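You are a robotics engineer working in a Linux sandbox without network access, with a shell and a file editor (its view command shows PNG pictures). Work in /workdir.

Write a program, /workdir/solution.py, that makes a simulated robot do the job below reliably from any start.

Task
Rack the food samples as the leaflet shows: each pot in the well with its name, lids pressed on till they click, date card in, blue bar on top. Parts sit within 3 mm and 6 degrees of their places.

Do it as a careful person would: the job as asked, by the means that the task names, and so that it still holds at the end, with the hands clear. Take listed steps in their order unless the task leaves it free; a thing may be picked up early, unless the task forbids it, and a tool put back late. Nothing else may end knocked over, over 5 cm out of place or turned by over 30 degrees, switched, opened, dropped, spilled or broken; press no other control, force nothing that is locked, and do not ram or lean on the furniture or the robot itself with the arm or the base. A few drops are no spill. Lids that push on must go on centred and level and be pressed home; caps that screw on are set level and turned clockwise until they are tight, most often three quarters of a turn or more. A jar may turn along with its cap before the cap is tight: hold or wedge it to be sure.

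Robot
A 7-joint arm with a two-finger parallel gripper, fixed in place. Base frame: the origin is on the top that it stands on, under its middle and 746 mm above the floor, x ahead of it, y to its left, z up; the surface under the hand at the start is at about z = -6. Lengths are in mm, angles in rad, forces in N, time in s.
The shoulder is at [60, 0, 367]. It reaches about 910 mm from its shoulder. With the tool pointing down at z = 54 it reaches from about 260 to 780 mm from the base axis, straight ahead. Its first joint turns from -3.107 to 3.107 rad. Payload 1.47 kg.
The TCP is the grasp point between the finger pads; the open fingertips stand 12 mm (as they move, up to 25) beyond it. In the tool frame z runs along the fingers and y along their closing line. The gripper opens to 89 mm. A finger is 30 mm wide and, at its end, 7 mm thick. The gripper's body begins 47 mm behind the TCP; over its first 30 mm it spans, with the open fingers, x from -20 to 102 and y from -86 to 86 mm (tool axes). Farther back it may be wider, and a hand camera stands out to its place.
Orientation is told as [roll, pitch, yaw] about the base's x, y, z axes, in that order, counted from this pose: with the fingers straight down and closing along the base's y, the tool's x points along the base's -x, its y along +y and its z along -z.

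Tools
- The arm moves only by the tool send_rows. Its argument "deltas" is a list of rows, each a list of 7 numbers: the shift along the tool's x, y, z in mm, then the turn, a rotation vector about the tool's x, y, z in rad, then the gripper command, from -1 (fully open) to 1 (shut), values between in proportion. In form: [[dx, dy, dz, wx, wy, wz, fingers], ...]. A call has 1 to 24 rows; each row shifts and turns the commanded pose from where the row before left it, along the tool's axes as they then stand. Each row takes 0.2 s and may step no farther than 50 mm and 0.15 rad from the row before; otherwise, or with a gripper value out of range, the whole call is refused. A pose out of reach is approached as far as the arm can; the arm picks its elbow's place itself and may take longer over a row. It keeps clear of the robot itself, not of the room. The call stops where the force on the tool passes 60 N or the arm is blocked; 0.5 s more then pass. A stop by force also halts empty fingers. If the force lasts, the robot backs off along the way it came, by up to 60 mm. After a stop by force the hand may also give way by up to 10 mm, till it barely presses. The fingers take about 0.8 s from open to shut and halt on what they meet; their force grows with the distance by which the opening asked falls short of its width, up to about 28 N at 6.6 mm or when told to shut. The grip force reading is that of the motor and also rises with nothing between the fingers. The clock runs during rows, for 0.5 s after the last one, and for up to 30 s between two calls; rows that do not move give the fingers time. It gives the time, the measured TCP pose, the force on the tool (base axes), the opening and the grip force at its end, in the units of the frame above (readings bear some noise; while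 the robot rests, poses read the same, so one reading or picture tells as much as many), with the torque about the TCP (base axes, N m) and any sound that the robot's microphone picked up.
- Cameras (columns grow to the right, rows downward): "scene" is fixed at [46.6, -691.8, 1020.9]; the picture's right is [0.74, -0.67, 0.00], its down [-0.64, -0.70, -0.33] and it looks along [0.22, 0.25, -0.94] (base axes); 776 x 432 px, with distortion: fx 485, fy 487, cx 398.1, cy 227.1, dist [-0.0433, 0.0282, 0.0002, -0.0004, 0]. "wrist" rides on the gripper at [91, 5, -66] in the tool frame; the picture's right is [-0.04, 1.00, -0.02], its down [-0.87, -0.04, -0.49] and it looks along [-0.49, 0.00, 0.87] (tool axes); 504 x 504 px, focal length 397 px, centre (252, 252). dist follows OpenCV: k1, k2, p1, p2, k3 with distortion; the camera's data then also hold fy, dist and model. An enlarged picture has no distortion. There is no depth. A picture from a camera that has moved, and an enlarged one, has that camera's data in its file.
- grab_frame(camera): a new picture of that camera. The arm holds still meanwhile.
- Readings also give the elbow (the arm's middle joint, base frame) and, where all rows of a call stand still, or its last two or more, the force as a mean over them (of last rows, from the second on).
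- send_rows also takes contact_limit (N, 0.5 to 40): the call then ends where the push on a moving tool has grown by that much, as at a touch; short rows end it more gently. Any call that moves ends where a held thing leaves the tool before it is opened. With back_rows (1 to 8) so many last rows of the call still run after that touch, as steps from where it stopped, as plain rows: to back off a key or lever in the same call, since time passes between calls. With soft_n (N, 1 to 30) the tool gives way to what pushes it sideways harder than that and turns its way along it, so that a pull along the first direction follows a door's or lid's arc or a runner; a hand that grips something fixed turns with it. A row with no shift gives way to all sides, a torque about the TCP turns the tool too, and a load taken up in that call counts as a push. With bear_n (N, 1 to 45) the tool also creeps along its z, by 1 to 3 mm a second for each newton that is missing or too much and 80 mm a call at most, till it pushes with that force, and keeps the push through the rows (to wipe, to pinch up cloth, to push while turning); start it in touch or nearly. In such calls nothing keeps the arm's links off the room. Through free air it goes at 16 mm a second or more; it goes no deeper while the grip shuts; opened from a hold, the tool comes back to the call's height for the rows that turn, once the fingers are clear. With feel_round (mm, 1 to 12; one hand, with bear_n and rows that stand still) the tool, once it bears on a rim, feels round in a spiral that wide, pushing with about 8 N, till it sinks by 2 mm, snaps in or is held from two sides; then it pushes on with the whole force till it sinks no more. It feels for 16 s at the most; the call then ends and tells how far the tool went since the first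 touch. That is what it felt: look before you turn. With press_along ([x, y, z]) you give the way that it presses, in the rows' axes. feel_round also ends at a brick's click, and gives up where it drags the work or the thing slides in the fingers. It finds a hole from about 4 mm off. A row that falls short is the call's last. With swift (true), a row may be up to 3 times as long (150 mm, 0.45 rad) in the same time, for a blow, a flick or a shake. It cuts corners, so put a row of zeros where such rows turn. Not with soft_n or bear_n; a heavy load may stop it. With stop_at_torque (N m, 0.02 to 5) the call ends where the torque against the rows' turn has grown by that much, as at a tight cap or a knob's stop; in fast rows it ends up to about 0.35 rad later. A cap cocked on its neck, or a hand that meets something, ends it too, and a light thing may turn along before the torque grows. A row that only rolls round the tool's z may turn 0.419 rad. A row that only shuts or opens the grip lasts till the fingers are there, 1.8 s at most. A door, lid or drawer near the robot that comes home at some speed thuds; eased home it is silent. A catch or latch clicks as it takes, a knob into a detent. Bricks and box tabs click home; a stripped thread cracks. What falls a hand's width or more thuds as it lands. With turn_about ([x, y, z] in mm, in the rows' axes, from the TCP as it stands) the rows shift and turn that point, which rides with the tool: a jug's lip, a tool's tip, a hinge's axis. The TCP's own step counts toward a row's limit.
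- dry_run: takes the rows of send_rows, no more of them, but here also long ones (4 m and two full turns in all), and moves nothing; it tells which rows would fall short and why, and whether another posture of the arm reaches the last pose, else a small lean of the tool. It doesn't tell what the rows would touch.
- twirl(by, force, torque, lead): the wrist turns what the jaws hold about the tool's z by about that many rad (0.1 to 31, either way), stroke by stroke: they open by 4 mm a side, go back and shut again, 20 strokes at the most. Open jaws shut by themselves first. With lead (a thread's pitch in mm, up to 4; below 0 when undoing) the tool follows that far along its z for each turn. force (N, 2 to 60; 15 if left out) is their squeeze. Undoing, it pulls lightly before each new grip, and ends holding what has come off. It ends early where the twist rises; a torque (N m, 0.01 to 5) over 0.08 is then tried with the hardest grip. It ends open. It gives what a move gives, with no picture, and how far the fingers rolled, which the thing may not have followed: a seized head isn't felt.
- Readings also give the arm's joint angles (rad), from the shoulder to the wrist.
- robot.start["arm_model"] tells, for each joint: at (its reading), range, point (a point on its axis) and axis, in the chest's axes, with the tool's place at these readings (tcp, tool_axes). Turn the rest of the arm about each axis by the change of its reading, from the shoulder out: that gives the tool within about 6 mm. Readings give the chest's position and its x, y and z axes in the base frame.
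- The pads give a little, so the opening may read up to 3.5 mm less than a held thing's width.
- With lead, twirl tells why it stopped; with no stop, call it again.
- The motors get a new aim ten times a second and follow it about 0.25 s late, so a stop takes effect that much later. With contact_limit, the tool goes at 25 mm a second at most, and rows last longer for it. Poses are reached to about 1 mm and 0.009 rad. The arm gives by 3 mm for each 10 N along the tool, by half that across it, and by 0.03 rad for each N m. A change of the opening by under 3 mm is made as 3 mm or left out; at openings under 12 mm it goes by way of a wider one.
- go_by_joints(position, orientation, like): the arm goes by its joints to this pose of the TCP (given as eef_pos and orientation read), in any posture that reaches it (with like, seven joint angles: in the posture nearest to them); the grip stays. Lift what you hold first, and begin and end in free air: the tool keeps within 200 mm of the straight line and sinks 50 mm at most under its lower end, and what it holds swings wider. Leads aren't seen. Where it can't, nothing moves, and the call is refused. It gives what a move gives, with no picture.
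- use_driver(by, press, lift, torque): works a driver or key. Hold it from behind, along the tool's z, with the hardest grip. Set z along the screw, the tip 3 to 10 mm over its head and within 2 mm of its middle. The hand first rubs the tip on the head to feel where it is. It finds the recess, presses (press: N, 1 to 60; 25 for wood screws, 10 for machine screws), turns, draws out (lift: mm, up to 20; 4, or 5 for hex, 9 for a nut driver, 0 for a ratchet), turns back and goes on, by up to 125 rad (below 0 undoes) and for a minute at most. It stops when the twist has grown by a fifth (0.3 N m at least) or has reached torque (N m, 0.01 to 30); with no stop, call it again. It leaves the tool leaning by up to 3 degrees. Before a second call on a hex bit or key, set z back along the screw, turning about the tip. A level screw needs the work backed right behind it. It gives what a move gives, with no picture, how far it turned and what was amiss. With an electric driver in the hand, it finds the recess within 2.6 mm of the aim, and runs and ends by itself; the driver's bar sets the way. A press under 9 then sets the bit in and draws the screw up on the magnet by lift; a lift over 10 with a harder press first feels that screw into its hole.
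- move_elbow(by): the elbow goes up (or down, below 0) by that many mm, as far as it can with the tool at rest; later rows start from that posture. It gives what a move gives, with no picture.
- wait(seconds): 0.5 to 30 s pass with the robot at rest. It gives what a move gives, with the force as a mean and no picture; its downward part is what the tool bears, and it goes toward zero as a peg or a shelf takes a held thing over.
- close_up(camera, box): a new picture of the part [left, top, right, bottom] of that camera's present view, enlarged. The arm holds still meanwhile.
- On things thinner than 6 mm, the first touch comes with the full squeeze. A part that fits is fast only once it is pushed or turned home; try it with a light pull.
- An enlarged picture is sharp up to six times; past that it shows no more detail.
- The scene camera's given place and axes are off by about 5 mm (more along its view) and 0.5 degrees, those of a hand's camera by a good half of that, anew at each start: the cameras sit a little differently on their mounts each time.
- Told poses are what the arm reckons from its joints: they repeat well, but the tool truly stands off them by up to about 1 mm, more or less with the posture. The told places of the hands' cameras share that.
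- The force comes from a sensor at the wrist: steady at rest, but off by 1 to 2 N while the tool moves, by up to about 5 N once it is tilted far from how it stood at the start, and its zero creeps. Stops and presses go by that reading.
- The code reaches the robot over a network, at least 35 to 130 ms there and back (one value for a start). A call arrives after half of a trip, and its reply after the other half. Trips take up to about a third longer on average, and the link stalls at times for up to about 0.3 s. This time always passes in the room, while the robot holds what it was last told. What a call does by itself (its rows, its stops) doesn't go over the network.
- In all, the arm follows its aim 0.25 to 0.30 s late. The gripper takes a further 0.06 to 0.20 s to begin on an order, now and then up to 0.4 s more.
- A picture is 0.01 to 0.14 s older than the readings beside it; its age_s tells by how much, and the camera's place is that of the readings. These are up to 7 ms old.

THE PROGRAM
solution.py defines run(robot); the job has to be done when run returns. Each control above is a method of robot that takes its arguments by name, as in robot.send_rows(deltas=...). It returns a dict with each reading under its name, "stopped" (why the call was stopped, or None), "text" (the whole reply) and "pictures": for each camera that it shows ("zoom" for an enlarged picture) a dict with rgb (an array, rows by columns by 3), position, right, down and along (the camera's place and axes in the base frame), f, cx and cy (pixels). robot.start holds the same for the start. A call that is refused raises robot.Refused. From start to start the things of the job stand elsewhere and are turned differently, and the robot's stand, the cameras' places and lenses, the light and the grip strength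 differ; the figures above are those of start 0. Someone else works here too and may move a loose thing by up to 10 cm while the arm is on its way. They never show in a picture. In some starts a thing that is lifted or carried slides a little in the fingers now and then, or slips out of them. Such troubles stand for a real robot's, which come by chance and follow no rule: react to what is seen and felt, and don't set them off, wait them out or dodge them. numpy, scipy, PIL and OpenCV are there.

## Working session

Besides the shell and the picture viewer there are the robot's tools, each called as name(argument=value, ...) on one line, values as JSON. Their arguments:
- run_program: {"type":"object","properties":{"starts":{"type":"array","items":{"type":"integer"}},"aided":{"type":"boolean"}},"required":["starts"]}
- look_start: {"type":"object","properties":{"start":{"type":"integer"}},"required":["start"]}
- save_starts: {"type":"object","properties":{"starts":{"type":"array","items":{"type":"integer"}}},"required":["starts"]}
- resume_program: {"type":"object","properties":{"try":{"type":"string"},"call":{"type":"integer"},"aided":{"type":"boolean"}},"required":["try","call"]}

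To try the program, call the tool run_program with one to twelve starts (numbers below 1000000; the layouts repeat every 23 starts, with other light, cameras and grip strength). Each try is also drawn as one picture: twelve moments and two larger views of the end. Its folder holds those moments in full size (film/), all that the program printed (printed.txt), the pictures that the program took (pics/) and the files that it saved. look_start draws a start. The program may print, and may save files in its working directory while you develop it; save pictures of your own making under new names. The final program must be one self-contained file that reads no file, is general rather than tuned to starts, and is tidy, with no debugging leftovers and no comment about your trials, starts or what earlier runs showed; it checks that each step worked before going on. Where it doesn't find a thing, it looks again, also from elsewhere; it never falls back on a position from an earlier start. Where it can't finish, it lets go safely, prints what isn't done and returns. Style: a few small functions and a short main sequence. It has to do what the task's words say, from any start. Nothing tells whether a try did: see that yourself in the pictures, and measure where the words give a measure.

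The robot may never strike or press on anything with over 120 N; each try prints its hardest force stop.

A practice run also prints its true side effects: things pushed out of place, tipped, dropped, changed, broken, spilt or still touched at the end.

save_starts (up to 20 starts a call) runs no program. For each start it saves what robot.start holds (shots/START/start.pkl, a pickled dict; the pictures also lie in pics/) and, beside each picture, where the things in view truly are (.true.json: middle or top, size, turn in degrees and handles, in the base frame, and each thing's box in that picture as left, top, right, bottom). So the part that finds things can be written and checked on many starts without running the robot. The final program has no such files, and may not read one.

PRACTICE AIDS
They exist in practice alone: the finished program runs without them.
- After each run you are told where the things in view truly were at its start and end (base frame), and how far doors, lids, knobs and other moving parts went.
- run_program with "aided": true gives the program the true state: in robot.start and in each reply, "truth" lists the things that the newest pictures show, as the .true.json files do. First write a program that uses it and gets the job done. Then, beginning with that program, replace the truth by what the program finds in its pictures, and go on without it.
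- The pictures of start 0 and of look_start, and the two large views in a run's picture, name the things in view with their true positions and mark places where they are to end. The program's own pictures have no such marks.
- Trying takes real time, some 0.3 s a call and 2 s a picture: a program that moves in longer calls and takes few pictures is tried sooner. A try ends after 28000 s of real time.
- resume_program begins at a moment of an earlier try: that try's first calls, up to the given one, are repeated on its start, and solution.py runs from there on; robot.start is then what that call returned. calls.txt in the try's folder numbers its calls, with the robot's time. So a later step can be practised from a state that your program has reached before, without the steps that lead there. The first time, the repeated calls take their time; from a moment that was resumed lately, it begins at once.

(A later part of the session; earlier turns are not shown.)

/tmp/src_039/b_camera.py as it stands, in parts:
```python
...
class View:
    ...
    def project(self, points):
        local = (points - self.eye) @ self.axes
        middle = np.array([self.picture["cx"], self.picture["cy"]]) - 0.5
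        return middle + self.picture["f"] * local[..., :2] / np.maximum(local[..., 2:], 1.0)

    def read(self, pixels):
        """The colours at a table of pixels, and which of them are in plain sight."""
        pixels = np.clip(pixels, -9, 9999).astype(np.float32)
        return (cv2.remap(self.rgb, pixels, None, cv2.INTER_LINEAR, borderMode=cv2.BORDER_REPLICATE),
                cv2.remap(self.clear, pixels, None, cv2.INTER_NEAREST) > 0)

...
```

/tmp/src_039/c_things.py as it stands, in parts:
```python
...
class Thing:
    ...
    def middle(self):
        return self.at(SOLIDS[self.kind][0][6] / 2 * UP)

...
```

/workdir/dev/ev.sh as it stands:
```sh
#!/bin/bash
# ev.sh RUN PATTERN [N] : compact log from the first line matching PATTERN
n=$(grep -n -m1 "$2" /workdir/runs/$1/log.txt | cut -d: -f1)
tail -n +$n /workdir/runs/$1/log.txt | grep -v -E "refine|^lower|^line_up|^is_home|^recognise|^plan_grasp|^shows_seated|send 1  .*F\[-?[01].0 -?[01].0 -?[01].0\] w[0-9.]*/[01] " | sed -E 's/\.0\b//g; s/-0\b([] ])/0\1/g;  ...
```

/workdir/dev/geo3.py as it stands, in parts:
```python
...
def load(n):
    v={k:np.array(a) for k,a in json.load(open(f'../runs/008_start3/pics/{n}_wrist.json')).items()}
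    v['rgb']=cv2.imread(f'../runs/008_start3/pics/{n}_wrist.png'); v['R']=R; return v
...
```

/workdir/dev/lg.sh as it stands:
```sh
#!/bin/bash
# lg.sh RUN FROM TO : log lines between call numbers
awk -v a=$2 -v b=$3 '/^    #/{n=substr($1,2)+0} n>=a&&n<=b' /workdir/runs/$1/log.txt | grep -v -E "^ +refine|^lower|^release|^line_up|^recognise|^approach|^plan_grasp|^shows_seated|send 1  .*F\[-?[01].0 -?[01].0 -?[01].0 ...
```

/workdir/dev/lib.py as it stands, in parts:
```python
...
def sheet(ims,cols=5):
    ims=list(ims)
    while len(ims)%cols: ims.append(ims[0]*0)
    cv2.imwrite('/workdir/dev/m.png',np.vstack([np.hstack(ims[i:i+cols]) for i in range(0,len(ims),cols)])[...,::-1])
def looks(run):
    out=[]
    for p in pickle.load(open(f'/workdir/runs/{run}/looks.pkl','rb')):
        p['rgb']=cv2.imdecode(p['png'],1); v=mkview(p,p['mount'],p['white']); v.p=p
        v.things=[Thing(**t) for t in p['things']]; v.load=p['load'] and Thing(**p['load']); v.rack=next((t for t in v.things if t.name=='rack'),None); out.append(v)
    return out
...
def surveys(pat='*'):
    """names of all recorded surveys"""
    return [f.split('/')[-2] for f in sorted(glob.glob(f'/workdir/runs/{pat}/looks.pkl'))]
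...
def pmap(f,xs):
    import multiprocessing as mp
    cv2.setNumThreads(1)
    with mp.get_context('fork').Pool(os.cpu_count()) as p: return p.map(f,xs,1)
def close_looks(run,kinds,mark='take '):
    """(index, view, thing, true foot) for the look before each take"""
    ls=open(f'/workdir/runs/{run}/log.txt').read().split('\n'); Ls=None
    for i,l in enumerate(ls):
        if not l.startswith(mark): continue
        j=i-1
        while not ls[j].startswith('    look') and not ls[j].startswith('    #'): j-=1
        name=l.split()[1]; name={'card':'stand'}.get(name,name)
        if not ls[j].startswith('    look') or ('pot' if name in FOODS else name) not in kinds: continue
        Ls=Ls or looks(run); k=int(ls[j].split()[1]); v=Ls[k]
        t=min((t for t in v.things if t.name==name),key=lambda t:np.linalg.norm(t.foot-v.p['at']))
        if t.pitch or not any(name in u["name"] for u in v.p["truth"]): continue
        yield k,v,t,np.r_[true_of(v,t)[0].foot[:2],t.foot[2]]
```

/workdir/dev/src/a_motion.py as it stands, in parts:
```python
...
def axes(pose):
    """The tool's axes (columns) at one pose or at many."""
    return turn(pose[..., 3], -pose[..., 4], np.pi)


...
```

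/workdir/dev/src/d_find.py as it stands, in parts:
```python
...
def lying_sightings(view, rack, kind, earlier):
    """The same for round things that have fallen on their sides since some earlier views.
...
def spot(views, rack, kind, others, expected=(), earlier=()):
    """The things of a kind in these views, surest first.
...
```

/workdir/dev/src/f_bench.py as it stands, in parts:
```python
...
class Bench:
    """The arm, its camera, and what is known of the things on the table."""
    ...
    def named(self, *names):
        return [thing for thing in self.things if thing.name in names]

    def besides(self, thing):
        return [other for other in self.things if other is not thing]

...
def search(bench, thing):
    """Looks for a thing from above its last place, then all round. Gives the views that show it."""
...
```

run_program(starts=[165,166,168,169,170,171,172,173,174,176], aided=true)

```text
start 165: the program ran to its end; ended at 361 s after 199 calls; force stops 0; side effects: none; picture: runs/044_start165/film.png
truly, at the start (base frame, mm): sample rack middle [327.0, -359.0, 43.0], turned -87.0 degrees; stew sample pot middle [229.0, -58.0, 27.0], turned -132.0 degrees; rice sample pot middle [150.0, -342.0, 27.0], turned -62.0 degrees; peas sample pot middle [401.0, -66.0, 27.0], turned 85.0 degrees; beetroot sample pot middle [475.0, -236.0, 27.0], turned 18.0 degrees; custard sample pot middle [532.0, -45.0, 27.0], turned 148.0 degrees; date card middle [470.0, -372.0, 58.0], turned -81.0 degrees; keeper bar middle [90.0, -404.0, 14.0], turned -93.0 degrees; pot lid middle [452.0, -505.0, 6.0], turned 72.0 degrees; pot lid middle [390.0, -692.0, 6.0], turned -29.0 degrees; pot lid middle [216.0, -705.0, 6.0], turned 169.0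 degrees; pot lid middle [207.0, -631.0, 6.0], turned -100.0 degrees; pot lid middle [432.0, -572.0, 6.0], turned -106.0 degrees; card stand middle [473.0, -372.0, 11.0], turned -81.0 degrees; leaflet middle [621.0, -324.0, 131.0], turned -90.0 degrees
truly, at the end (base frame, mm): sample rack middle [327.0, -359.0, 43.0], turned -87.0 degrees; rice sample pot middle [267.0, -361.0, 25.0], turned 92.0 degrees; peas sample pot middle [401.0, -66.0, 27.0], turned 85.0 degrees; beetroot sample pot middle [475.0, -236.0, 27.0], turned 18.0 degrees; custard sample pot middle [532.0, -45.0, 27.0], turned 148.0 degrees; date card middle [470.0, -372.0, 58.0], turned -81.0 degrees; keeper bar middle [90.0, -404.0, 14.0], turned -93.0 degrees; pot lid middle [452.0, -505.0, 6.0], turned 72.0 degrees; pot lid middle [390.0, -692.0, 6.0], turned -29.0 degrees; pot lid middle [216.0, -705.0, 6.0], turned 169.0 degrees; pot lid middle [207.0, -631.0, 6.0], turned -100.0 degrees; pot lid middle [432.0, -572.0, 6.0], turned -106.0 degrees
Stopped: the rice was not found. Not done: pots, lids, date card, bar.

start 166: the program ran to its end; ended at 1219 s after 732 calls; force stops 0; side effects: none; picture: runs/044_start166/film.png
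truly, at the start (base frame, mm): sample rack middle [401.0, 309.0, 45.0], turned 0.0 degrees; stew sample pot middle [76.0, 441.0, 28.0], turned 107.0 degrees; rice sample pot middle [262.0, 126.0, 28.0], turned -66.0 degrees; peas sample pot middle [7.0, 400.0, 28.0], turned -22.0 degrees; beetroot sample pot middle [156.0, 400.0, 28.0], turned 92.0 degrees; custard sample pot middle [68.0, 256.0, 28.0], turned -39.0 degrees; date card middle [467.0, 441.0, 61.0], turned 4.0 degrees; keeper bar middle [419.0, 207.0, 14.0], turned 2.0 degrees; pot lid middle [656.0, 277.0, 5.0], turned 21.0 degrees; pot lid middle [793.0, 384.0, 5.0], turned 36.0 degrees; pot lid middle [660.0, 412.0, 5.0], turned -68.0 degrees; pot lid middle [395.0, 58.0, 5.0], turned -109.0 degrees; pot lid middle [673.0, 71.0, 5.0], turned -150.0 degrees; leaflet middle [332.0, 612.0, 141.0], turned 4.0 degrees; card stand middle [468.0, 438.0, 10.0], turned 4.0 degrees
truly, at the end (base frame, mm): sample rack middle [401.0, 309.0, 45.0], turned 0.0 degrees; stew sample pot middle [275.0, 310.0, 40.0], turned -121.0 degrees; rice sample pot middle [338.0, 310.0, 40.0], turned 28.0 degrees; peas sample pot middle [400.0, 310.0, 40.0], turned -177.0 degrees; beetroot sample pot middle [463.0, 310.0, 40.0], turned 14.0 degrees; custard sample pot middle [525.0, 311.0, 40.0], turned -129.0 degrees; date card middle [401.0, 361.0, 69.0], turned 0.0 degrees; keeper bar middle [401.0, 311.0, 90.0], turned 0.0 degrees; pot lid middle [275.0, 310.0, 65.0], turned -7.0 degrees; pot lid middle [463.0, 310.0, 65.0], turned -1.0 degrees; pot lid middle [525.0, 311.0, 65.0], turned 20.0 degrees; pot lid middle [400.0, 310.0, 65.0], turned -124.0 degrees; pot lid middle [338.0, 310.0, 65.0], turned 166.0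 degrees; card stand middle [468.0, 438.0, 10.0], turned 4.0 degrees; leaflet middle [332.0, 612.0, 141.0], turned 4.0 degrees

start 168: the program ran to its end; ended at 190 s after 103 calls; force stops 0; side effects: none; picture: runs/044_start168/film.png
truly, at the start (base frame, mm): sample rack middle [419.0, 34.0, 39.0], turned -33.0 degrees; stew sample pot middle [519.0, 120.0, 24.0], turned -141.0 degrees; rice sample pot middle [298.0, -169.0, 24.0], turned 15.0 degrees; peas sample pot middle [254.0, 366.0, 24.0], turned 156.0 degrees; beetroot sample pot middle [394.0, 310.0, 24.0], turned 80.0 degrees; custard sample pot middle [442.0, 198.0, 24.0], turned -75.0 degrees; date card middle [637.0, -42.0, 53.0], turned -39.0 degrees; keeper bar middle [364.0, -66.0, 13.0], turned -39.0 degrees; pot lid middle [542.0, -207.0, 4.0], turned -55.0 degrees; pot lid middle [413.0, -226.0, 4.0], turned 55.0 degrees; pot lid middle [500.0, -275.0, 4.0], turned 60.0 degrees; pot lid middle [651.0, -127.0, 4.0], turned -98.0 degrees; pot lid middle [629.0, -258.0, 4.0], turned -101.0 degrees; leaflet middle [704.0, 190.0, 121.0], turned -38.0 degrees; card stand middle [638.0, -40.0, 9.0], turned -39.0 degrees
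truly, at the end (base frame, mm): sample rack middle [419.0, 34.0, 39.0], turned -33.0 degrees; stew sample pot middle [328.0, 90.0, 41.0], turned -168.0 degrees; peas sample pot middle [254.0, 366.0, 24.0], turned 156.0 degrees; beetroot sample pot middle [394.0, 310.0, 24.0], turned 80.0 degrees; custard sample pot middle [442.0, 198.0, 24.0], turned -75.0 degrees; date card middle [637.0, -42.0, 53.0], turned -39.0 degrees; keeper bar middle [364.0, -66.0, 13.0], turned -39.0 degrees; pot lid middle [542.0, -207.0, 4.0], turned -55.0 degrees; pot lid middle [413.0, -226.0, 4.0], turned 55.0 degrees; pot lid middle [500.0, -275.0, 4.0], turned 60.0 degrees; pot lid middle [651.0, -127.0, 4.0], turned -98.0 degrees; pot lid middle [629.0, -258.0, 4.0], turned -101.0 degrees
Stopped: the stew was not found. Not done: pots, lids, date card, bar.

start 169: the program ran to its end; ended at 1409 s after 636 calls; force stops 0; side effects: none; picture: runs/044_start169/film.png
truly, at the start (base frame, mm): sample rack middle [212.0, -384.0, 41.0], turned -92.0 degrees; stew sample pot middle [316.0, -280.0, 25.0], turned -164.0 degrees; rice sample pot middle [349.0, -50.0, 25.0], turned -113.0 degrees; peas sample pot middle [245.0, -121.0, 25.0], turned -75.0 degrees; beetroot sample pot middle [16.0, -421.0, 25.0], turned -119.0 degrees; custard sample pot middle [232.0, -61.0, 25.0], turned 145.0 degrees; date card middle [393.0, -532.0, 55.0], turned -63.0 degrees; keeper bar middle [107.0, -392.0, 14.0], turned -87.0 degrees; pot lid middle [102.0, -612.0, 5.0], turned -141.0 degrees; pot lid middle [175.0, -708.0, 5.0], turned -41.0 degrees; pot lid middle [37.0, -539.0, 5.0], turned 47.0 degrees; pot lid middle [241.0, -726.0, 5.0], turned -167.0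 degrees; pot lid middle [353.0, -672.0, 5.0], turned 23.0 degrees; leaflet middle [514.0, -275.0, 125.0], turned -81.0 degrees; card stand middle [390.0, -533.0, 10.0], turned -63.0 degrees
truly, at the end (base frame, mm): sample rack middle [225.0, -358.0, 41.0], turned -92.0 degrees; stew sample pot middle [230.0, -248.0, 36.0], turned 177.0 degrees; rice sample pot middle [434.0, -314.0, 18.0], turned 8.0 degrees; peas sample pot middle [245.0, -121.0, 25.0], turned -75.0 degrees; beetroot sample pot middle [6.0, -419.0, 18.0], turned -133.0 degrees; custard sample pot middle [232.0, -61.0, 25.0], turned 145.0 degrees; date card middle [393.0, -532.0, 55.0], turned -63.0 degrees; keeper bar middle [107.0, -392.0, 14.0], turned -87.0 degrees; pot lid middle [102.0, -612.0, 5.0], turned -141.0 degrees; pot lid middle [175.0, -708.0, 5.0], turned -41.0 degrees; pot lid middle [37.0, -539.0, 5.0], turned 47.0 degrees; pot lid middle [241.0, -726.0, 5.0], turned -167.0 degrees; pot lid middle [353.0, -672.0, 5.0], turned 23.0 degrees
Stopped: the rice was not found. Not done: pots, lids, date card, bar.

start 170: the program ran to its end; ended at 1043 s after 655 calls; force stops 0; side effects: none; picture: runs/044_start170/film.png
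truly, at the start (base frame, mm): sample rack middle [343.0, 279.0, 34.0], turned -15.0 degrees; stew sample pot middle [195.0, 538.0, 18.0], turned -163.0 degrees; rice sample pot middle [336.0, 44.0, 18.0], turned -120.0 degrees; peas sample pot middle [7.0, 343.0, 18.0], turned 178.0 degrees; beetroot sample pot middle [71.0, 392.0, 18.0], turned 177.0 degrees; custard sample pot middle [229.0, 451.0, 18.0], turned 119.0 degrees; date card middle [514.0, 376.0, 48.0], turned -32.0 degrees; keeper bar middle [340.0, 145.0, 6.0], turned -24.0 degrees; pot lid middle [567.0, -22.0, -3.0], turned -71.0 degrees; pot lid middle [673.0, 104.0, -3.0], turned -28.0 degrees; pot lid middle [545.0, 45.0, -3.0], turned -159.0 degrees; pot lid middle [799.0, 209.0, -3.0], turned -177.0 degrees; pot lid middle [689.0, 248.0, -3.0], turned 179.0 degrees
truly, at the end (base frame, mm): sample rack middle [343.0, 279.0, 34.0], turned -15.0 degrees; stew sample pot middle [233.0, 309.0, 29.0], turned 122.0 degrees; rice sample pot middle [289.0, 294.0, 29.0], turned 153.0 degrees; peas sample pot middle [343.0, 280.0, 29.0], turned 89.0 degrees; beetroot sample pot middle [397.0, 266.0, 29.0], turned 72.0 degrees; custard sample pot middle [453.0, 252.0, 29.0], turned -149.0 degrees; date card middle [354.0, 324.0, 55.0], turned -15.0 degrees; keeper bar middle [343.0, 281.0, 74.0], turned -15.0 degrees; pot lid middle [453.0, 252.0, 52.0], turned -165.0 degrees; pot lid middle [343.0, 280.0, 52.0], turned -58.0 degrees; pot lid middle [289.0, 294.0, 52.0], turned -125.0 degrees; pot lid middle [233.0, 309.0, 52.0], turned -148.0 degrees; pot lid middle [397.0, 266.0, 52.0], turned 62.0 degrees; card stand middle [513.0, 374.0, 2.0], turned -32.0 degrees; leaflet middle [536.0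, 557.0, 121.0], turned -1.0 degrees

start 171: the program ran to its end; ended at 1828 s after 946 calls; force stops 0; side effects: none; picture: runs/044_start171/film.png
truly, at the start (base frame, mm): sample rack middle [466.0, -204.0, 35.0], turned -49.0 degrees; stew sample pot middle [286.0, 156.0, 19.0], turned 114.0 degrees; rice sample pot middle [371.0, 6.0, 19.0], turned -39.0 degrees; peas sample pot middle [278.0, -342.0, 19.0], turned 35.0 degrees; custard sample pot middle [179.0, -282.0, 19.0], turned -48.0 degrees; date card middle [656.0, -199.0, 48.0], turned -67.0 degrees; keeper bar middle [343.0, -263.0, 8.0], turned -42.0 degrees; pot lid middle [658.0, -423.0, 0.0], turned -50.0 degrees; pot lid middle [361.0, -379.0, 0.0], turned 57.0 degrees; pot lid middle [584.0, -115.0, 0.0], turned 169.0 degrees; pot lid middle [506.0, -548.0, 0.0], turned 149.0 degrees; pot lid middle [632.0, -488.0, 0.0], turned 151.0 degrees
truly, at the end (base frame, mm): sample rack middle [467.0, -204.0, 35.0], turned -49.0 degrees; stew sample pot middle [398.0, -120.0, 30.0], turned 35.0 degrees; rice sample pot middle [433.0, -161.0, 30.0], turned 61.0 degrees; peas sample pot middle [468.0, -203.0, 30.0], turned -110.0 degrees; beetroot sample pot middle [504.0, -243.0, 30.0], turned -124.0 degrees; custard sample pot middle [337.0, -367.0, 13.0], turned -52.0 degrees; date card middle [656.0, -199.0, 48.0], turned -67.0 degrees; keeper bar middle [339.0, -267.0, 8.0], turned -44.0 degrees; pot lid middle [658.0, -423.0, 0.0], turned -50.0 degrees; pot lid middle [400.0, -393.0, 0.0], turned 60.0 degrees; pot lid middle [584.0, -115.0, 0.0], turned 169.0 degrees; pot lid middle [506.0, -548.0, 0.0], turned 149.0 degrees; pot lid middle [632.0, -488.0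, 0.0], turned 151.0 degrees
Stopped: the hand did not arrive (stopped in row 2: the arm was blocked (arm near the robot's body); the commanded pose is now the measured one). Not done: pots, lids, date card, bar.

start 172: the program ran to its end; ended at 1079 s after 633 calls; force stops 0; side effects: none; picture: runs/044_start172/film.png
truly, at the start (base frame, mm): sample rack middle [448.0, 224.0, 38.0], turned 0.0 degrees; stew sample pot middle [231.0, 325.0, 21.0], turned 95.0 degrees; rice sample pot middle [218.0, 66.0, 21.0], turned 12.0 degrees; peas sample pot middle [76.0, 330.0, 21.0], turned 17.0 degrees; beetroot sample pot middle [112.0, 473.0, 21.0], turned -145.0 degrees; custard sample pot middle [345.0, 360.0, 21.0], turned 143.0 degrees; date card middle [495.0, 338.0, 54.0], turned 15.0 degrees; keeper bar middle [456.0, 115.0, 8.0], turned -5.0 degrees; pot lid middle [398.0, 13.0, -1.0], turned 139.0 degrees; pot lid middle [553.0, 1.0, -1.0], turned -138.0 degrees; pot lid middle [766.0, 54.0, -1.0], turned 124.0 degrees; pot lid middle [714.0, 248.0, -1.0], turned 158.0 degrees; pot lid middle [697.0, 78.0, -1.0], turned -124.0 degrees
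truly, at the end (base frame, mm): sample rack middle [448.0, 224.0, 38.0], turned 0.0 degrees; date card middle [448.0, 272.0, 61.0], turned 0.0 degrees; keeper bar middle [449.0, 226.0, 81.0], turned 0.0 degrees; pot lid middle [447.0, 226.0, 58.0], turned 50.0 degrees; pot lid middle [388.0, 226.0, 58.0], turned -137.0 degrees; pot lid middle [508.0, 226.0, 58.0], turned -175.0 degrees; pot lid middle [328.0, 227.0, 58.0], turned 142.0 degrees; pot lid middle [570.0, 227.0, 58.0], turned -124.0 degrees; card stand middle [495.0, 336.0, 5.0], turned 15.0 degrees; leaflet middle [453.0, 511.0, 130.0], turned -8.0 degrees

start 173: the program ran to its end; ended at 1347 s after 789 calls; force stops 0; side effects: none; picture: runs/044_start173/film.png
truly, at the start (base frame, mm): sample rack middle [294.0, 318.0, 41.0], turned -1.0 degrees; stew sample pot middle [-8.0, 273.0, 25.0], turned -145.0 degrees; rice sample pot middle [198.0, 451.0, 25.0], turned 133.0 degrees; peas sample pot middle [89.0, 424.0, 25.0], turned 167.0 degrees; beetroot sample pot middle [302.0, 77.0, 25.0], turned 88.0 degrees; custard sample pot middle [-66.0, 367.0, 25.0], turned -116.0 degrees; date card middle [358.0, 517.0, 54.0], turned 14.0 degrees; keeper bar middle [255.0, 193.0, 14.0], turned 14.0 degrees; pot lid middle [586.0, 272.0, 6.0], turned 141.0 degrees; pot lid middle [694.0, 245.0, 6.0], turned -151.0 degrees; pot lid middle [600.0, 187.0, 6.0], turned -68.0 degrees; pot lid middle [663.0, 357.0, 6.0], turned -161.0 degrees; pot lid middle [497.0, 540.0, 6.0], turned -41.0 degrees
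truly, at the end (base frame, mm): sample rack middle [222.0, 339.0, 41.0], turned 10.0 degrees; date card middle [214.0, 381.0, 61.0], turned 11.0 degrees; keeper bar middle [222.0, 340.0, 79.0], turned 10.0 degrees; pot lid middle [116.0, 322.0, 58.0], turned 91.0 degrees; pot lid middle [222.0, 341.0, 58.0], turned 173.0 degrees; pot lid middle [328.0, 361.0, 58.0], turned 113.0 degrees; pot lid middle [274.0, 350.0, 58.0], turned 179.0 degrees; pot lid middle [170.0, 332.0, 58.0], turned -73.0 degrees; leaflet middle [210.0, 645.0, 123.0], turned 4.0 degrees; card stand middle [365.0, 519.0, 11.0], turned 18.0 degrees

start 174: the program ran to its end; ended at 785 s after 499 calls; force stops 0; side effects: none; picture: runs/044_start174/film.png
truly, at the start (base frame, mm): sample rack middle [481.0, 11.0, 39.0], turned -51.0 degrees; stew sample pot middle [408.0, 307.0, 21.0], turned -55.0 degrees; rice sample pot middle [185.0, 322.0, 21.0], turned 177.0 degrees; peas sample pot middle [305.0, 201.0, 21.0], turned -57.0 degrees; beetroot sample pot middle [194.0, 146.0, 21.0], turned 23.0 degrees; custard sample pot middle [248.0, 3.0, 21.0], turned -26.0 degrees; date card middle [696.0, 35.0, 54.0], turned -35.0 degrees; keeper bar middle [349.0, -165.0, 8.0], turned -21.0 degrees; pot lid middle [797.0, -209.0, -1.0], turned -131.0 degrees; pot lid middle [515.0, -304.0, -1.0], turned -117.0 degrees; pot lid middle [558.0, 123.0, -1.0], turned -99.0 degrees; pot lid middle [659.0, -149.0, -1.0], turned 43.0 degrees; pot lid middle [846.0, -60.0, -1.0], turned -22.0 degrees; leaflet middle [739.0, 226.0, 133.0], turned -36.0 degrees
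truly, at the end (base frame, mm): sample rack middle [481.0, 11.0, 39.0], turned -51.0 degrees; date card middle [520.0, 42.0, 62.0], turned -51.0 degrees; keeper bar middle [483.0, 12.0, 82.0], turned -51.0 degrees; pot lid middle [483.0, 13.0, 58.0], turned -166.0 degrees; pot lid middle [522.0, -34.0, 58.0], turned -137.0 degrees; pot lid middle [562.0, -84.0, 58.0], turned -165.0 degrees; pot lid middle [445.0, 59.0, 58.0], turned 39.0 degrees; pot lid middle [406.0, 108.0, 58.0], turned -52.0 degrees; card stand middle [695.0, 33.0, 4.0], turned -35.0 degrees; leaflet middle [739.0, 226.0, 133.0], turned -36.0 degrees

start 176: the program ran to its end; ended at 273 s after 165 calls; force stops 0; side effects: none; picture: runs/044_start176/film.png
truly, at the start (base frame, mm): sample rack middle [516.0, 282.0, 41.0], turned -121.0 degrees; stew sample pot middle [295.0, 287.0, 25.0], turned 45.0 degrees; rice sample pot middle [636.0, 247.0, 25.0], turned -176.0 degrees; peas sample pot middle [314.0, 460.0, 25.0], turned 96.0 degrees; beetroot sample pot middle [807.0, 401.0, 25.0], turned -8.0 degrees; custard sample pot middle [691.0, 503.0, 25.0], turned 134.0 degrees; date card middle [541.0, 64.0, 56.0], turned -103.0 degrees; keeper bar middle [411.0, 291.0, 13.0], turned -119.0 degrees; pot lid middle [320.0, 93.0, 4.0], turned -50.0 degrees; pot lid middle [331.0, -41.0, 4.0], turned 26.0 degrees; pot lid middle [429.0, -102.0, 4.0], turned -49.0 degrees; pot lid middle [184.0, 269.0, 4.0], turned 0.0 degrees; card stand middle [544.0, 63.0, 10.0], turned -103.0 degrees
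truly, at the end (base frame, mm): sample rack middle [516.0, 282.0, 41.0], turned -121.0 degrees; stew sample pot middle [574.0, 375.0, 44.0], turned 37.0 degrees; rice sample pot middle [547.0, 330.0, 36.0], turned -109.0 degrees; peas sample pot middle [519.0, 285.0, 44.0], turned 105.0 degrees; beetroot sample pot middle [807.0, 401.0, 25.0], turned -8.0 degrees; custard sample pot middle [691.0, 503.0, 25.0], turned 134.0 degrees; date card middle [541.0, 64.0, 56.0], turned -103.0 degrees; keeper bar middle [411.0, 291.0, 13.0], turned -119.0 degrees; pot lid middle [320.0, 93.0, 4.0], turned -50.0 degrees; pot lid middle [331.0, -41.0, 4.0], turned 26.0 degrees; pot lid middle [429.0, -102.0, 4.0], turned -49.0 degrees; pot lid middle [184.0, 269.0, 4.0], turned 0.0 degrees; pot lid middle [402.0, 35.0, 4.0], turned -43.0 degrees
Stopped: the peas was not found. Not done: pots, lids, date card, bar.
```

```bash
cd /workdir/dev; cat t57.out; for d in ../runs/044_*; do echo -n "$(basename $d): "; grep -E '^!! (INJECT|GAVE|HEARD)' $d/log.txt | sed 's/!! //; s/INJECT //' | tr '\n' ';'; echo; done
```

```text
022_6.27 beet: 2 | 3;  023_6.32 cust: 2 | 2;  024_4.25 lid: 1 | 1;  025_8.24 peas: 0 | 1;  025_8.34 peas: 1 | 0;  025_8.44 peas: 1 | 1;  025_8.61 cust: 2 | 2 690;  025_8.71 cust: - | 1 353;  025_8.72 cust: 1 202 | 1 353;  026_67.21 peas: 2 | 2;  026_67.31 peas: 2 | 2;  034_94.28 cust: 1 | 2;  034_95.32 cust: 9 | 9;  036_103.27 beet: 1 | 1;  036_103.36 beet: 1 | 1;  036_103.45 beet: 1 | 1;  036_103.54 beet: 1 | 1;  036_103.63 beet: 1 | 1;  036_103.72 beet: 1 | 1;  036_103.81 beet: 1 | 1;  036_105.38 beet: 0 | 0;  038_118.24 peas: 1 | 2;  041_151.16 stew: 2 | 2;  041_151.26 stew: 2 | 2;  042_182.41 cust: 1 | 1 16 810;  042_182.53 cust: 1 | 1 16;  042_182.64 cust: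 1 | 1;  042_182.74 cust: - | 638;  042_182.92 cust: - | 1;  042_182.109 cust: - | -;  042_182.126 cust: - | 1 615;  042_182.137 cust: - | 1 639
044_start165: stew 3 of 29;rice 9 of 12;GAVE UP rice the rice was not found;
044_start166: stew 14 of 19;rice 0 of 15;peas 15 of 32;lid 4 of 35;lid 9 of 30;lid 11 of 31;lid 14 of 20;
044_start168: stew 12 of 15;GAVE UP stew the stew was not found;
044_start169: stew 9 of 14;rice 16 of 29;GAVE UP rice the rice was not found;
044_start170: rice 3 of 20;custard 13 of 25;lid 5 of 14;lid 19 of 25;lid 9 of 21;
044_start171: rice 0 of 19;peas 8 of 15;beetroot 5 of 27;custard 9 of 30;GAVE UP custard the hand did not arrive (stopped in row 2: the arm was blocked (arm near the robot's body); the commanded pose is now the measured one);
044_start172: rice 3 of 19;peas 20 of 26;custard 15 of 18;lid 9 of 15;lid 2 of 27;
044_start173: peas 14 of 25;beetroot 11 of 17;custard 22 of 32;lid 7 of 9;lid 16 of 32;lid 14 of 18;
044_start174: rice 18 of 34;beetroot 20 of 24;lid 4 of 10;lid 2 of 29;
044_start176: stew 22 of 26;rice 0 of 10;peas 16 of 17;GAVE UP peas the peas was not found;
```

```bash
cd /workdir/dev; for r in 165 168 176 169 171 173; do echo "== $r"; awk '/^    #/{n=$1} /^!! |moved/{print n, $0}' ../runs/044_start$r/log.txt | grep -v BROUGHT | sed -E 's/\.0\b//g; s/ +/ /g; s/sample pot//; s/,//g; s/; the commanded.*//; s/\[[^]]*\] \[/[/' | cut -c1-130 | awk '!/moved/ || !/tilt [01]$/ || /rack|bar|stand/' | head -32; done
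```

```text
== 165
#60 !! INJECT stew 3 of 29
#62 !! TROUBLE in set_down injected drop
#68 moved stew  [261 51 20] tilt 89
#150 !! INJECT rice 9 of 12
#152 !! TROUBLE in insert injected drop
#158 moved rice  [267 -361 25] tilt 91
#197 !! TROUBLE in search the rice was not found
#197 !! TROUBLE in bring the rice was not found
#197 !! GAVE UP rice the rice was not found
== 168
#52 !! INJECT stew 12 of 15
#54 !! TROUBLE in insert injected drop
#60 moved stew  [328 90 41] tilt 47
#99 !! TROUBLE in search the stew was not found
#99 !! TROUBLE in bring the stew was not found
#99 !! GAVE UP stew the stew was not found
== 176
#52 !! INJECT stew 22 of 26
#55 !! TROUBLE in insert injected drop
#61 moved stew  [573 375 43] tilt 49
#73 !! INJECT rice 0 of 10
#75 !! TROUBLE in insert injected drop
#116 !! INJECT peas 16 of 17
#118 !! TROUBLE in insert injected drop
#124 moved peas  [519 285 44] tilt 57
#163 !! TROUBLE in search the peas was not found
#163 !! TROUBLE in bring the peas was not found
#163 !! GAVE UP peas the peas was not found
== 169
#48 moved sample rack [223 -355 41] tilt 0
#55 !! INJECT stew 9 of 14
#57 !! TROUBLE in insert injected drop
#63 moved stew  [359 -322 18] tilt 89
#96 !! TROUBLE in take the hand did not arrive (stopped in row 5: the held thing left the tool
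#102 moved stew  [370 -316 18] tilt 89
#185 !! INJECT rice 16 of 29
#187 !! TROUBLE in insert injected drop
#193 moved rice  [405 -320 18] tilt 90
#228 moved rice  [433 -314 18] tilt 89
#318 !! TROUBLE in search the rice was not found
#318 !! TROUBLE in approach the rice was not found
#372 !! TROUBLE in plan_grasp no way to take the rice
#372 !! TROUBLE in approach no way to take the rice
#429 !! TROUBLE in plan_grasp no way to take the rice
#429 !! TROUBLE in approach no way to take the rice
#435 moved beetroot  [6 -419 18] tilt 89
#483 !! TROUBLE in plan_grasp no way to take the rice
#483 !! TROUBLE in approach no way to take the rice
#548 moved sample rack [225 -358 41] tilt 0
#588 !! TROUBLE in search the rice was not found
#588 !! TROUBLE in approach the rice was not found
#633 !! TROUBLE in search the rice was not found
#633 !! TROUBLE in bring the rice was not found
#633 !! GAVE UP rice the rice was not found
== 171
#73 !! INJECT rice 0 of 19
#75 !! TROUBLE in insert injected drop
#81 moved rice  [353 54 13] tilt 89
#161 !! INJECT peas 8 of 15
#163 !! TROUBLE in insert injected drop
#169 moved peas  [475 -336 15] tilt 81
#169 moved keeper bar [340 -266 8] tilt 0
#204 moved peas  [496 -361 15] tilt 82
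#273 !! INJECT beetroot 5 of 27
#275 !! TROUBLE in insert injected drop
#281 moved beetroot  [250 -384 13] tilt 89
#362 !! INJECT custard 9 of 30
#364 !! TROUBLE in insert injected drop
#370 moved custard  [337 -367 13] tilt 89
#501 !! TROUBLE in approach the hand did not arrive (out of reach)
#658 !! TROUBLE in take the custard is not between the fingers
#813 !! TROUBLE in take the custard is not between the fingers
#898 !! TROUBLE in take the custard is not between the fingers
#940 !! TROUBLE in approach the hand did not arrive (out of reach)
#944 !! TROUBLE in search the hand did not arrive (stopped in row 2: the arm was blocked (arm near the robot's body)
#944 !! TROUBLE in bring the hand did not arrive (stopped in row 2: the arm was blocked (arm near the robot's body)
#944 !! GAVE UP custard the hand did not arrive (stopped in row 2: the arm was blocked (arm near the robot's body)
== 173
#102 !! INJECT peas 14 of 25
#104 !! TROUBLE in insert injected drop
#110 moved peas  [272 495 19] tilt 89
#189 !! INJECT beetroot 11 of 17
#191 !! TROUBLE in insert injected drop
#197 moved beetroot  [349 251 30] tilt 22
#255 !! INJECT custard 22 of 32
#258 !! TROUBLE in insert injected drop
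#264 moved custard  [300 474 19] tilt 89
#372 !! TROUBLE in lower the custard has slipped out
#372 !! TROUBLE in set_down the custard has slipped out
#378 moved custard  [533 393 19] tilt 89
#486 !! TROUBLE in reach_round the fingers did not get round the lid
#507 !! INJECT lid 7 of 9
#509 !! TROUBLE in set_down injected drop
#550 !! INJECT lid 16 of 32
#552 !! TROUBLE in insert injected drop
#627 !! INJECT lid 14 of 18
#629 !! TROUBLE in insert injected drop
#683 moved sample rack [221 339 41] tilt 0
#683 moved date card [364 521 54] tilt 2
#683 moved card stand [365 519 11] tilt 0
#692 !! TROUBLE in line_up the rack is not where it was
#692 !! TROUBLE in insert the rack is not where it was
#774 moved keeper bar [222 340 122] tilt 0
#781 moved keeper bar [222 340 79] tilt 0
```

```bash
cd /workdir/dev; ./lg.sh 044_start169 41 49; echo ...; ./lg.sh 044_start169 428 435; echo ...; ./lg.sh 044_start173 668 684 | grep -v 'send [23] '
```

```text
#42 go_b 0  t54 [70.3 -624.3 492.3] [0 0.56 1.57] F[0 0 0] w88.9/0 q[-1.5 0.1 -0.1 1.7 0 0.8 0]  
look 13 #44
[('robot', '[0 0]', 0), ('rack', '[213 -384]', 0), ('leaflet', '[422 -289]', 0), ('wall', '[422 -289]', 0), ('lid', '[353 -672]', (0.95, 1)), ('lid', '[101 -613]', (0.95, 1)), ('lid', '[174 
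bring stew
-> [315.32 -278.71 50.13 -0.79 0] stretch 310 spin 0 
#46 go_b 0  t77 [403.5 -376.6 344.8] [0 0 2.32] F[0 0 0] w61.9/0 q[-0.9 0.1 0 1.8 0 1.2 0]  
#47 send 9  t80 [315.3 -279 120.1] [0 0 2.36] F[0 0 0] w61.9/0 q[-0.8 0.1 0 2.6 0 0.4 0]  
moved sample rack [212, -384, 41] [223, -355, 41] tilt 0
look 14 #49
-> err[0.2 -0.5 -1.1] tilt 0/0 true 0
reach_round stew
...
#428 send 5  t919 [102.5 -456.5 66.9] [0.01 1.02 3.04] F[-1 0 1] w69.5/0 q[0 -1.6 -2 2.1 -0.7 0.8 -1.5]  
!! TROUBLE in plan_grasp no way to take the rice
!! TROUBLE in approach no way to take the rice
recover
#431 send 3  t923 [68 -452.7 86.6] [0 1.02 3.04] F[0 0 0] w73.7/0 q[0 -1.6 -2 2.1 -0.7 0.9 -1.5]  
search rack
#433 send 16  t927 [67.3 -509.3 345.6] [-0.01 0 1.59] F[0 0 0] w73.7/0 q[0.4 -0.4 -1.8 1.8 -0.4 1.2 0.3]  
#434 go_b 0  t929 [232.1 -347.4 346.7] [0 0.45 2] F[0 0 0] w73.7/0 q[-0.4 -0.8 -0.7 2.6 -0.7 0.8 0.6]  
moved beetroot sample pot [16, -421, 25] [6, -419, 18] tilt 89
look 111 #436
-> err[-0.2 -0.2 -1.4] tilt 0/0 true 0 dyaw 0.5
-> seated rice [2 0.8] 0.7 80
search rice
...
#669 send 19  t1156 [291.3 454.9 344.5] [0 0 -2.04] F[0 0 0] w67.2/0 q[0.2 0.2 1 1.8 -0.2 1.2 0.1]  
#670 go_b 0  t1158 [190.8 493.3 344.8] [0 0 -1.83] F[0 0 0] w67.2/0 q[1.3 0.1 0 1.8 0 1.2 0]  
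#671 send 15  t1162 [155.2 481.5 102.5] [0 -0.47 -0.26] F[0 0 0] w67.2/0 q[1.4 0.5 0.1 2 -0.7 0.8 -0.8]  
reach_round lid
#673 send 13 cl8 t1166 [185.5 473.5 39.9] [0 -0.47 -0.26] F[1 0 0] w67.2/0 q[1.4 0.7 0 2 -0.8 0.7 -0.7]  
take lid lid
#674 send 1  t1168 [185.5 473.6 40.1] [0 -0.47 -0.26] F[1 0 0] w44.8/21 q[1.4 0.7 0 2 -0.8 0.7 -0.7]  
#675 send 4  t1170 [176.6 475 60.9] [0 -0.47 -0.26] F[1 0 0] w44.8/21 q[1.4 0.6 0.1 2 -0.8 0.7 -0.7]  
set_down
#676 send 24  t1175 [221.3 463.2 70.3] [0 1.1 -0.26] F[1 -1 1] w44.8/21 q[0.1 1.2 0.9 1.7 0.1 1 -2.2]  
#677 send 20 cl4 t1180 [221 463 24.4] [0 1.1 -0.26] F[1 -1 2] w44.8/21 q[0.2 1.3 0.8 1.7 0.1 1 -2.2]  TOUCH 20
-> above -1.8
#678 send 1  t1181 [221 463.2 24.5] [-0.01 1.1 -0.26] F[1 0 2] w56.8/0 q[0.2 1.3 0.8 1.7 0.1 1 -2.2]  
#679 send 5  t1183 [282 447.2 56.1] [0 1.1 -0.26] F[1 -1 1] w56.8/0 q[0.1 1.3 0.8 1.5 0.1 1.2 -2.2]  
-> [204.35 467.52 25.53 1.05 0] stretch 424 spin -0.2 
#682 send 19  t1190 [204.9 467.9 96] [0 0 -2.09] F[0 0 -1] w66.8/0 q[1.5 0.5 -0.2 2.2 0.2 0.5 0.1]  
moved sample rack [294, 318, 41] [221, 339, 41] tilt 0
moved stew sample pot [186, 321, 36] [116, 322, 36] tilt 0
moved rice sample pot [241, 321, 36] [169, 332, 36] tilt 0
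moved peas sample pot [293, 320, 36] [221, 341, 36] tilt 0
moved beetroot sample pot [348, 319, 36] [273, 352, 36] tilt 0
moved custard sample pot [401, 319, 36] [326, 361, 36] tilt 0
moved date card [358, 517, 54] [364, 521, 54] tilt 2
moved card stand [357, 520, 11] [365, 519, 11] tilt 0
look 137 #684
-> err[0 0.8 0.2] tilt 0/0 true 0
-> hollow [0.9 0.94 0.97]
reach_round lid
```

```bash
cd /workdir/dev; cat > t58.py <<'E'
"""collects all looks in which a pot is truly tilted -> fallen.pkl : list of (run,name,truth,[view indices])"""
from lib import *
import re
out=[]
for run in surveys('0[2-9]*'):
    T=open(f'/workdir/runs/{run}/log.txt').read()
    if run[:3]=='043' or not re.search(r'pot \[.*tilt \d\d+$',T,re.M): continue
    P=pickle.load(open(f'/workdir/runs/{run}/looks.pkl','rb')); G={}
    for i,p in enumerate(P):
        for u in p['truth']:
            if 'sample pot' in u['name'] and u.get('tilt',0)>12 and not p['load']:
                key=next((k for k in G if k[0]==u['name'] and np.linalg.norm(np.subtract(k[1:],u['centre']))<2.5),(u['name'],*u['centre']))
                G.setdefault(key,(u,[]))[1].append(i)
    out+=[(run,k[0].split()[0],u,I) for k,(u,I) in G.items() if len(I)>3]
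pickle.dump(out,open('fallen.pkl','wb')); print(len(out)); print(out[-1][2])
print(' '.join(f"{i}:{r[:3]}_{r[9:]}{n[:4]}/{u['tilt']}" for i,(r,n,u,I) in enumerate(out)))
E
python3 t58.py
```

```text
56
{'name': 'peas sample pot', 'centre': [519.0, 285.0, 44.0], 'size': [41.0, 41.0, 55.0], 'yaw': 105.0, 'tilt': 57, 'foot_top_z': [5.0, 82.0]}
0:022_6beet/89 1:023_6cust/89 2:024_4rice/89 3:024_4beet/89 4:024_4peas/89 5:024_4cust/89 6:024_4stew/89 7:024_9cust/89 8:024_9beet/89 9:024_9peas/89 10:024_9rice/90 11:024_9stew/89 12:025_8peas/89 13:025_8peas/89 14:025_8peas/89 15:025_8cust/89 16:026_67peas/89 17:026_67peas/89 18:034_94cust/89 19:034_95cust/91 20:036_103beet/88 21:036_105beet/89 22:038_118peas/89 23:041_151stew/89 24:041_151stew/89 25:042_182cust/89 26:042_182cust/89 27:042_182cust/89 28:042_182cust/88 29:042_182cust/89 30:044_165stew/89 31:044_165rice/91 32:044_166stew/89 33:044_166rice/89 34:044_166peas/89 35:044_168stew/47 36:044_169stew/89 37:044_169stew/89 38:044_169rice/90 39:044_169rice/89 40:044_169beet/89 41:044_170rice/86 42:044_170cust/89 43:044_171rice/89 44:044_171peas/81 45:044_171beet/89 46:044_171cust/89 47:044_172rice/89 48:044_172cust/89 49:044_172cust/89 50:044_173peas/89 51:044_173beet/22 52:044_173cust/89 53:044_173cust/89 54:044_176stew/49 55:044_176peas/57
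```

```bash
cd /workdir/dev; cat > t59.py <<'E'
from lib import *
F=pickle.load(open('fallen.pkl','rb')); ims=[]
for c in map(int,sys.argv[1:]):
    run,name,u,I=F[c]; V=looks(run); p=np.array(u['centre']); n=0
    for i in I:
        v=V[i]; px=v.project(p)
        if px.min()<40 or px.max()>464 or n==6: continue
        k=200/(110*v.picture['f']/((p-v.eye)@v.axes[:,2])); n+=1
        im=cv2.warpAffine(np.clip(v.rgb*1.3,0,255).astype(np.uint8),np.c_[np.eye(2)*k,100-k*px],(200,200),flags=cv2.INTER_CUBIC)
        cv2.putText(im,f'{c}.{i}',(2,12),0,.45,(255,255,255)); ims.append(im)
    ims+=[np.zeros((200,200,3),np.uint8)]*(6-n)
sheet(ims,6)
E
python3 t59.py 31 39 46 35 54 55
```

```text
(no output)
```

View /workdir/dev/m.png

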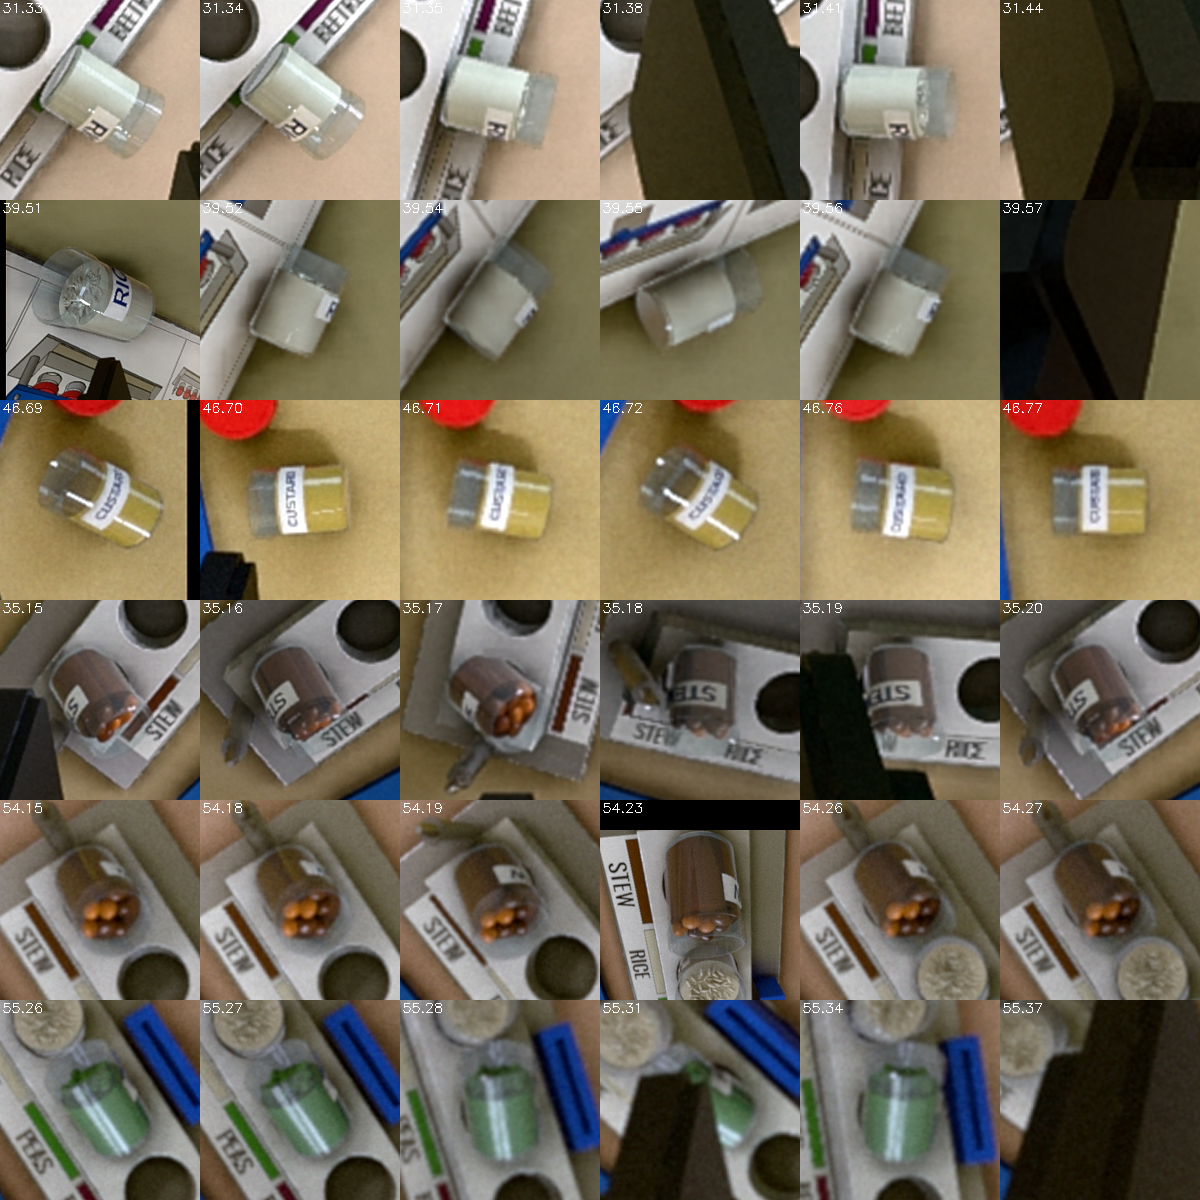

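```bash
cd /workdir/dev; cat > t60.py <<'E'
import lib
from lib import *
lib.L=lambda *a:0
F=pickle.load(open('fallen.pkl','rb'))
def one(c):
    run,name,u,I=F[c]; V=looks(run); p=np.array(u['centre']); E=[v for v in V if v.rack][:6]; W=[V[i] for i in range(I[0]+1,I[0]+8)] if c!=39 else V[52:59]
    b=Bench.__new__(Bench); b.things=W[0].things; b.rack=W[0].rack; b.earlier=E; t,=b.named(name); out=f'{c} {name} {p}\n'
    for v in W:
        out+=' | '+' '.join(f'{s:.2f}@{np.linalg.norm(th.middle-p):.0f}' for s,th,top in lying_sightings(v,b.rack,'pot',E) if np.linalg.norm(th.middle-p)<25 and th.name==name)
    fixed=[o for o in b.besides(t) if o.kind in ("robot", "rack", "leaflet",'pot')]; lib.SURE=0.8
    out+='\n'+str([(x.name,x.middle.round().tolist(),round(float(x.pitch),1),x.score) for x in spot(W,b.rack,'pot',fixed,[],E)[:5]])
    return out
print('\n'.join(pmap(one,[31,39,46])))
E
python3 t60.py; ./ev.sh 044_start171 'INJECT custard' 400 | grep -E '^(->|search|approach|!!)' | head -40 | cut -c1-90
```

```text
31 rice [ 267. -361.   25.]
 | 0.26@21 | 0.25@6 0.12@13 | 0.23@19 |  |  |  | 0.38@14
[('stew', [718.0, 252.0, 19.0], 1.6, (0.49, 0.61)), ('rice', [300.0, -207.0, 19.0], 1.6, (0.39, 0.69)), ('rice', [282.0, -359.0, 19.0], 1.6, (0.38, 0.69)), ('custard', [471.0, -354.0, 19.0], 1.6, (0.39, 0.65)), ('beetroot', [432.0, -568.0, 27.0], 0.0, (0.36, 0.62))]
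39 rice [ 433. -314.   18.]
 |  | 0.24@11 0.67@23 | 0.64@13 0.65@2 0.64@14 | 0.40@8 0.52@7 |  |  | 
[('rice', [419.0, -309.0, 16.0], 1.6, (0.67, 0.6)), ('rice', [704.0, -256.0, 16.0], 1.6, (0.57, 0.7)), ('rice', [612.0, -446.0, 16.0], 1.6, (0.6, 0.53)), ('stew', [201.0, -213.0, 16.0], 1.6, (0.33, 0.77)), ('custard', [643.0, -185.0, 16.0], 1.6, (0.38, 0.72))]
46 custard [ 337. -367.   13.]
 | 0.51@4 |  |  |  |  |  | 
[('custard', [337.0, -368.0, 11.0], 1.6, (0.51, 0.86)), ('stew', [303.0, -665.0, 11.0], 1.6, (0.69, 0.57)), ('rice', [911.0, -663.0, 11.0], 1.6, (0.49, 0.74)), ('stew', [327.0, -688.0, 11.0], 1.6, (0.64, 0.57)), ('stew', [257.0, -622.0, 11.0], 1.6, (0.65, 0.52))]
!! INJECT custard 9 of 30
!! TROUBLE in insert injected drop
search rack
-> err[-1 0.3 -1.3] tilt 0/0 true 0 dyaw 0.1
-> seated custard [-2.5 -0.3] 0.72 108
search custard
-> False
-> False
-> err[247.4 690.7 -1.9] tilt 90/0 true 89
-> err[720.4 -193.4 -1.9] tilt 90/0 true 89
approach custard custard
-> [-51.58 294.23 27.86 2.36 -0.1] stretch 276 spin 0.4 regrasp
-> False
search custard
-> err[207.9 696.5 -1.9] tilt 90/0 true 89
-> err[207.9 696.5 -1.9] tilt 90/0 true 89
-> err[725.1 -176.6 -1.9] tilt 90/0 true 89
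-> [-50.91 295.18 27.86 2.33 -0.1] stretch 276 spin 0.4 regrasp
-> False
search custard
-> err[-176.8 -709 -1.9] tilt 90/0 true 89
-> err[-176.8 -709 -1.9] tilt 90/0 true 89
-> err[716.2 -145.8 -1.9] tilt 90/0 true 89
-> [-100.91 257.14 22.82 2.38 -0.8] stretch 440 spin 0.2 regrasp
-> err[605.4 -414.4 -1.9] tilt 90/0 true 89
-> [-108.72 252.12 18.72 5.91 1.1] stretch 492 spin -2.5 regrasp
!! TROUBLE in approach the hand did not arrive (out of reach)
search rack
-> err[-0.9 0.3 -1.3] tilt 0/0 true 0 dyaw 0.1
-> seated custard [-2.7 -0.4] 0.68 105
search custard
-> err[-119.2 -709.5 -1.9] tilt 90/0 true 89
-> err[-119.2 -709.5 -1.9] tilt 90/0 true 89
-> err[632.6 -349.2 -1.9] tilt 90/0 true 89
approach custard custard
-> [-133.97 217.83 22.82 2.73 -0.8] stretch 421 spin 0.4 regrasp
-> False
search custard
-> err[234.1 691.6 -1.9] tilt 90/0 true 89
-> err[234.1 691.6 -1.9] tilt 90/0 true 89
```

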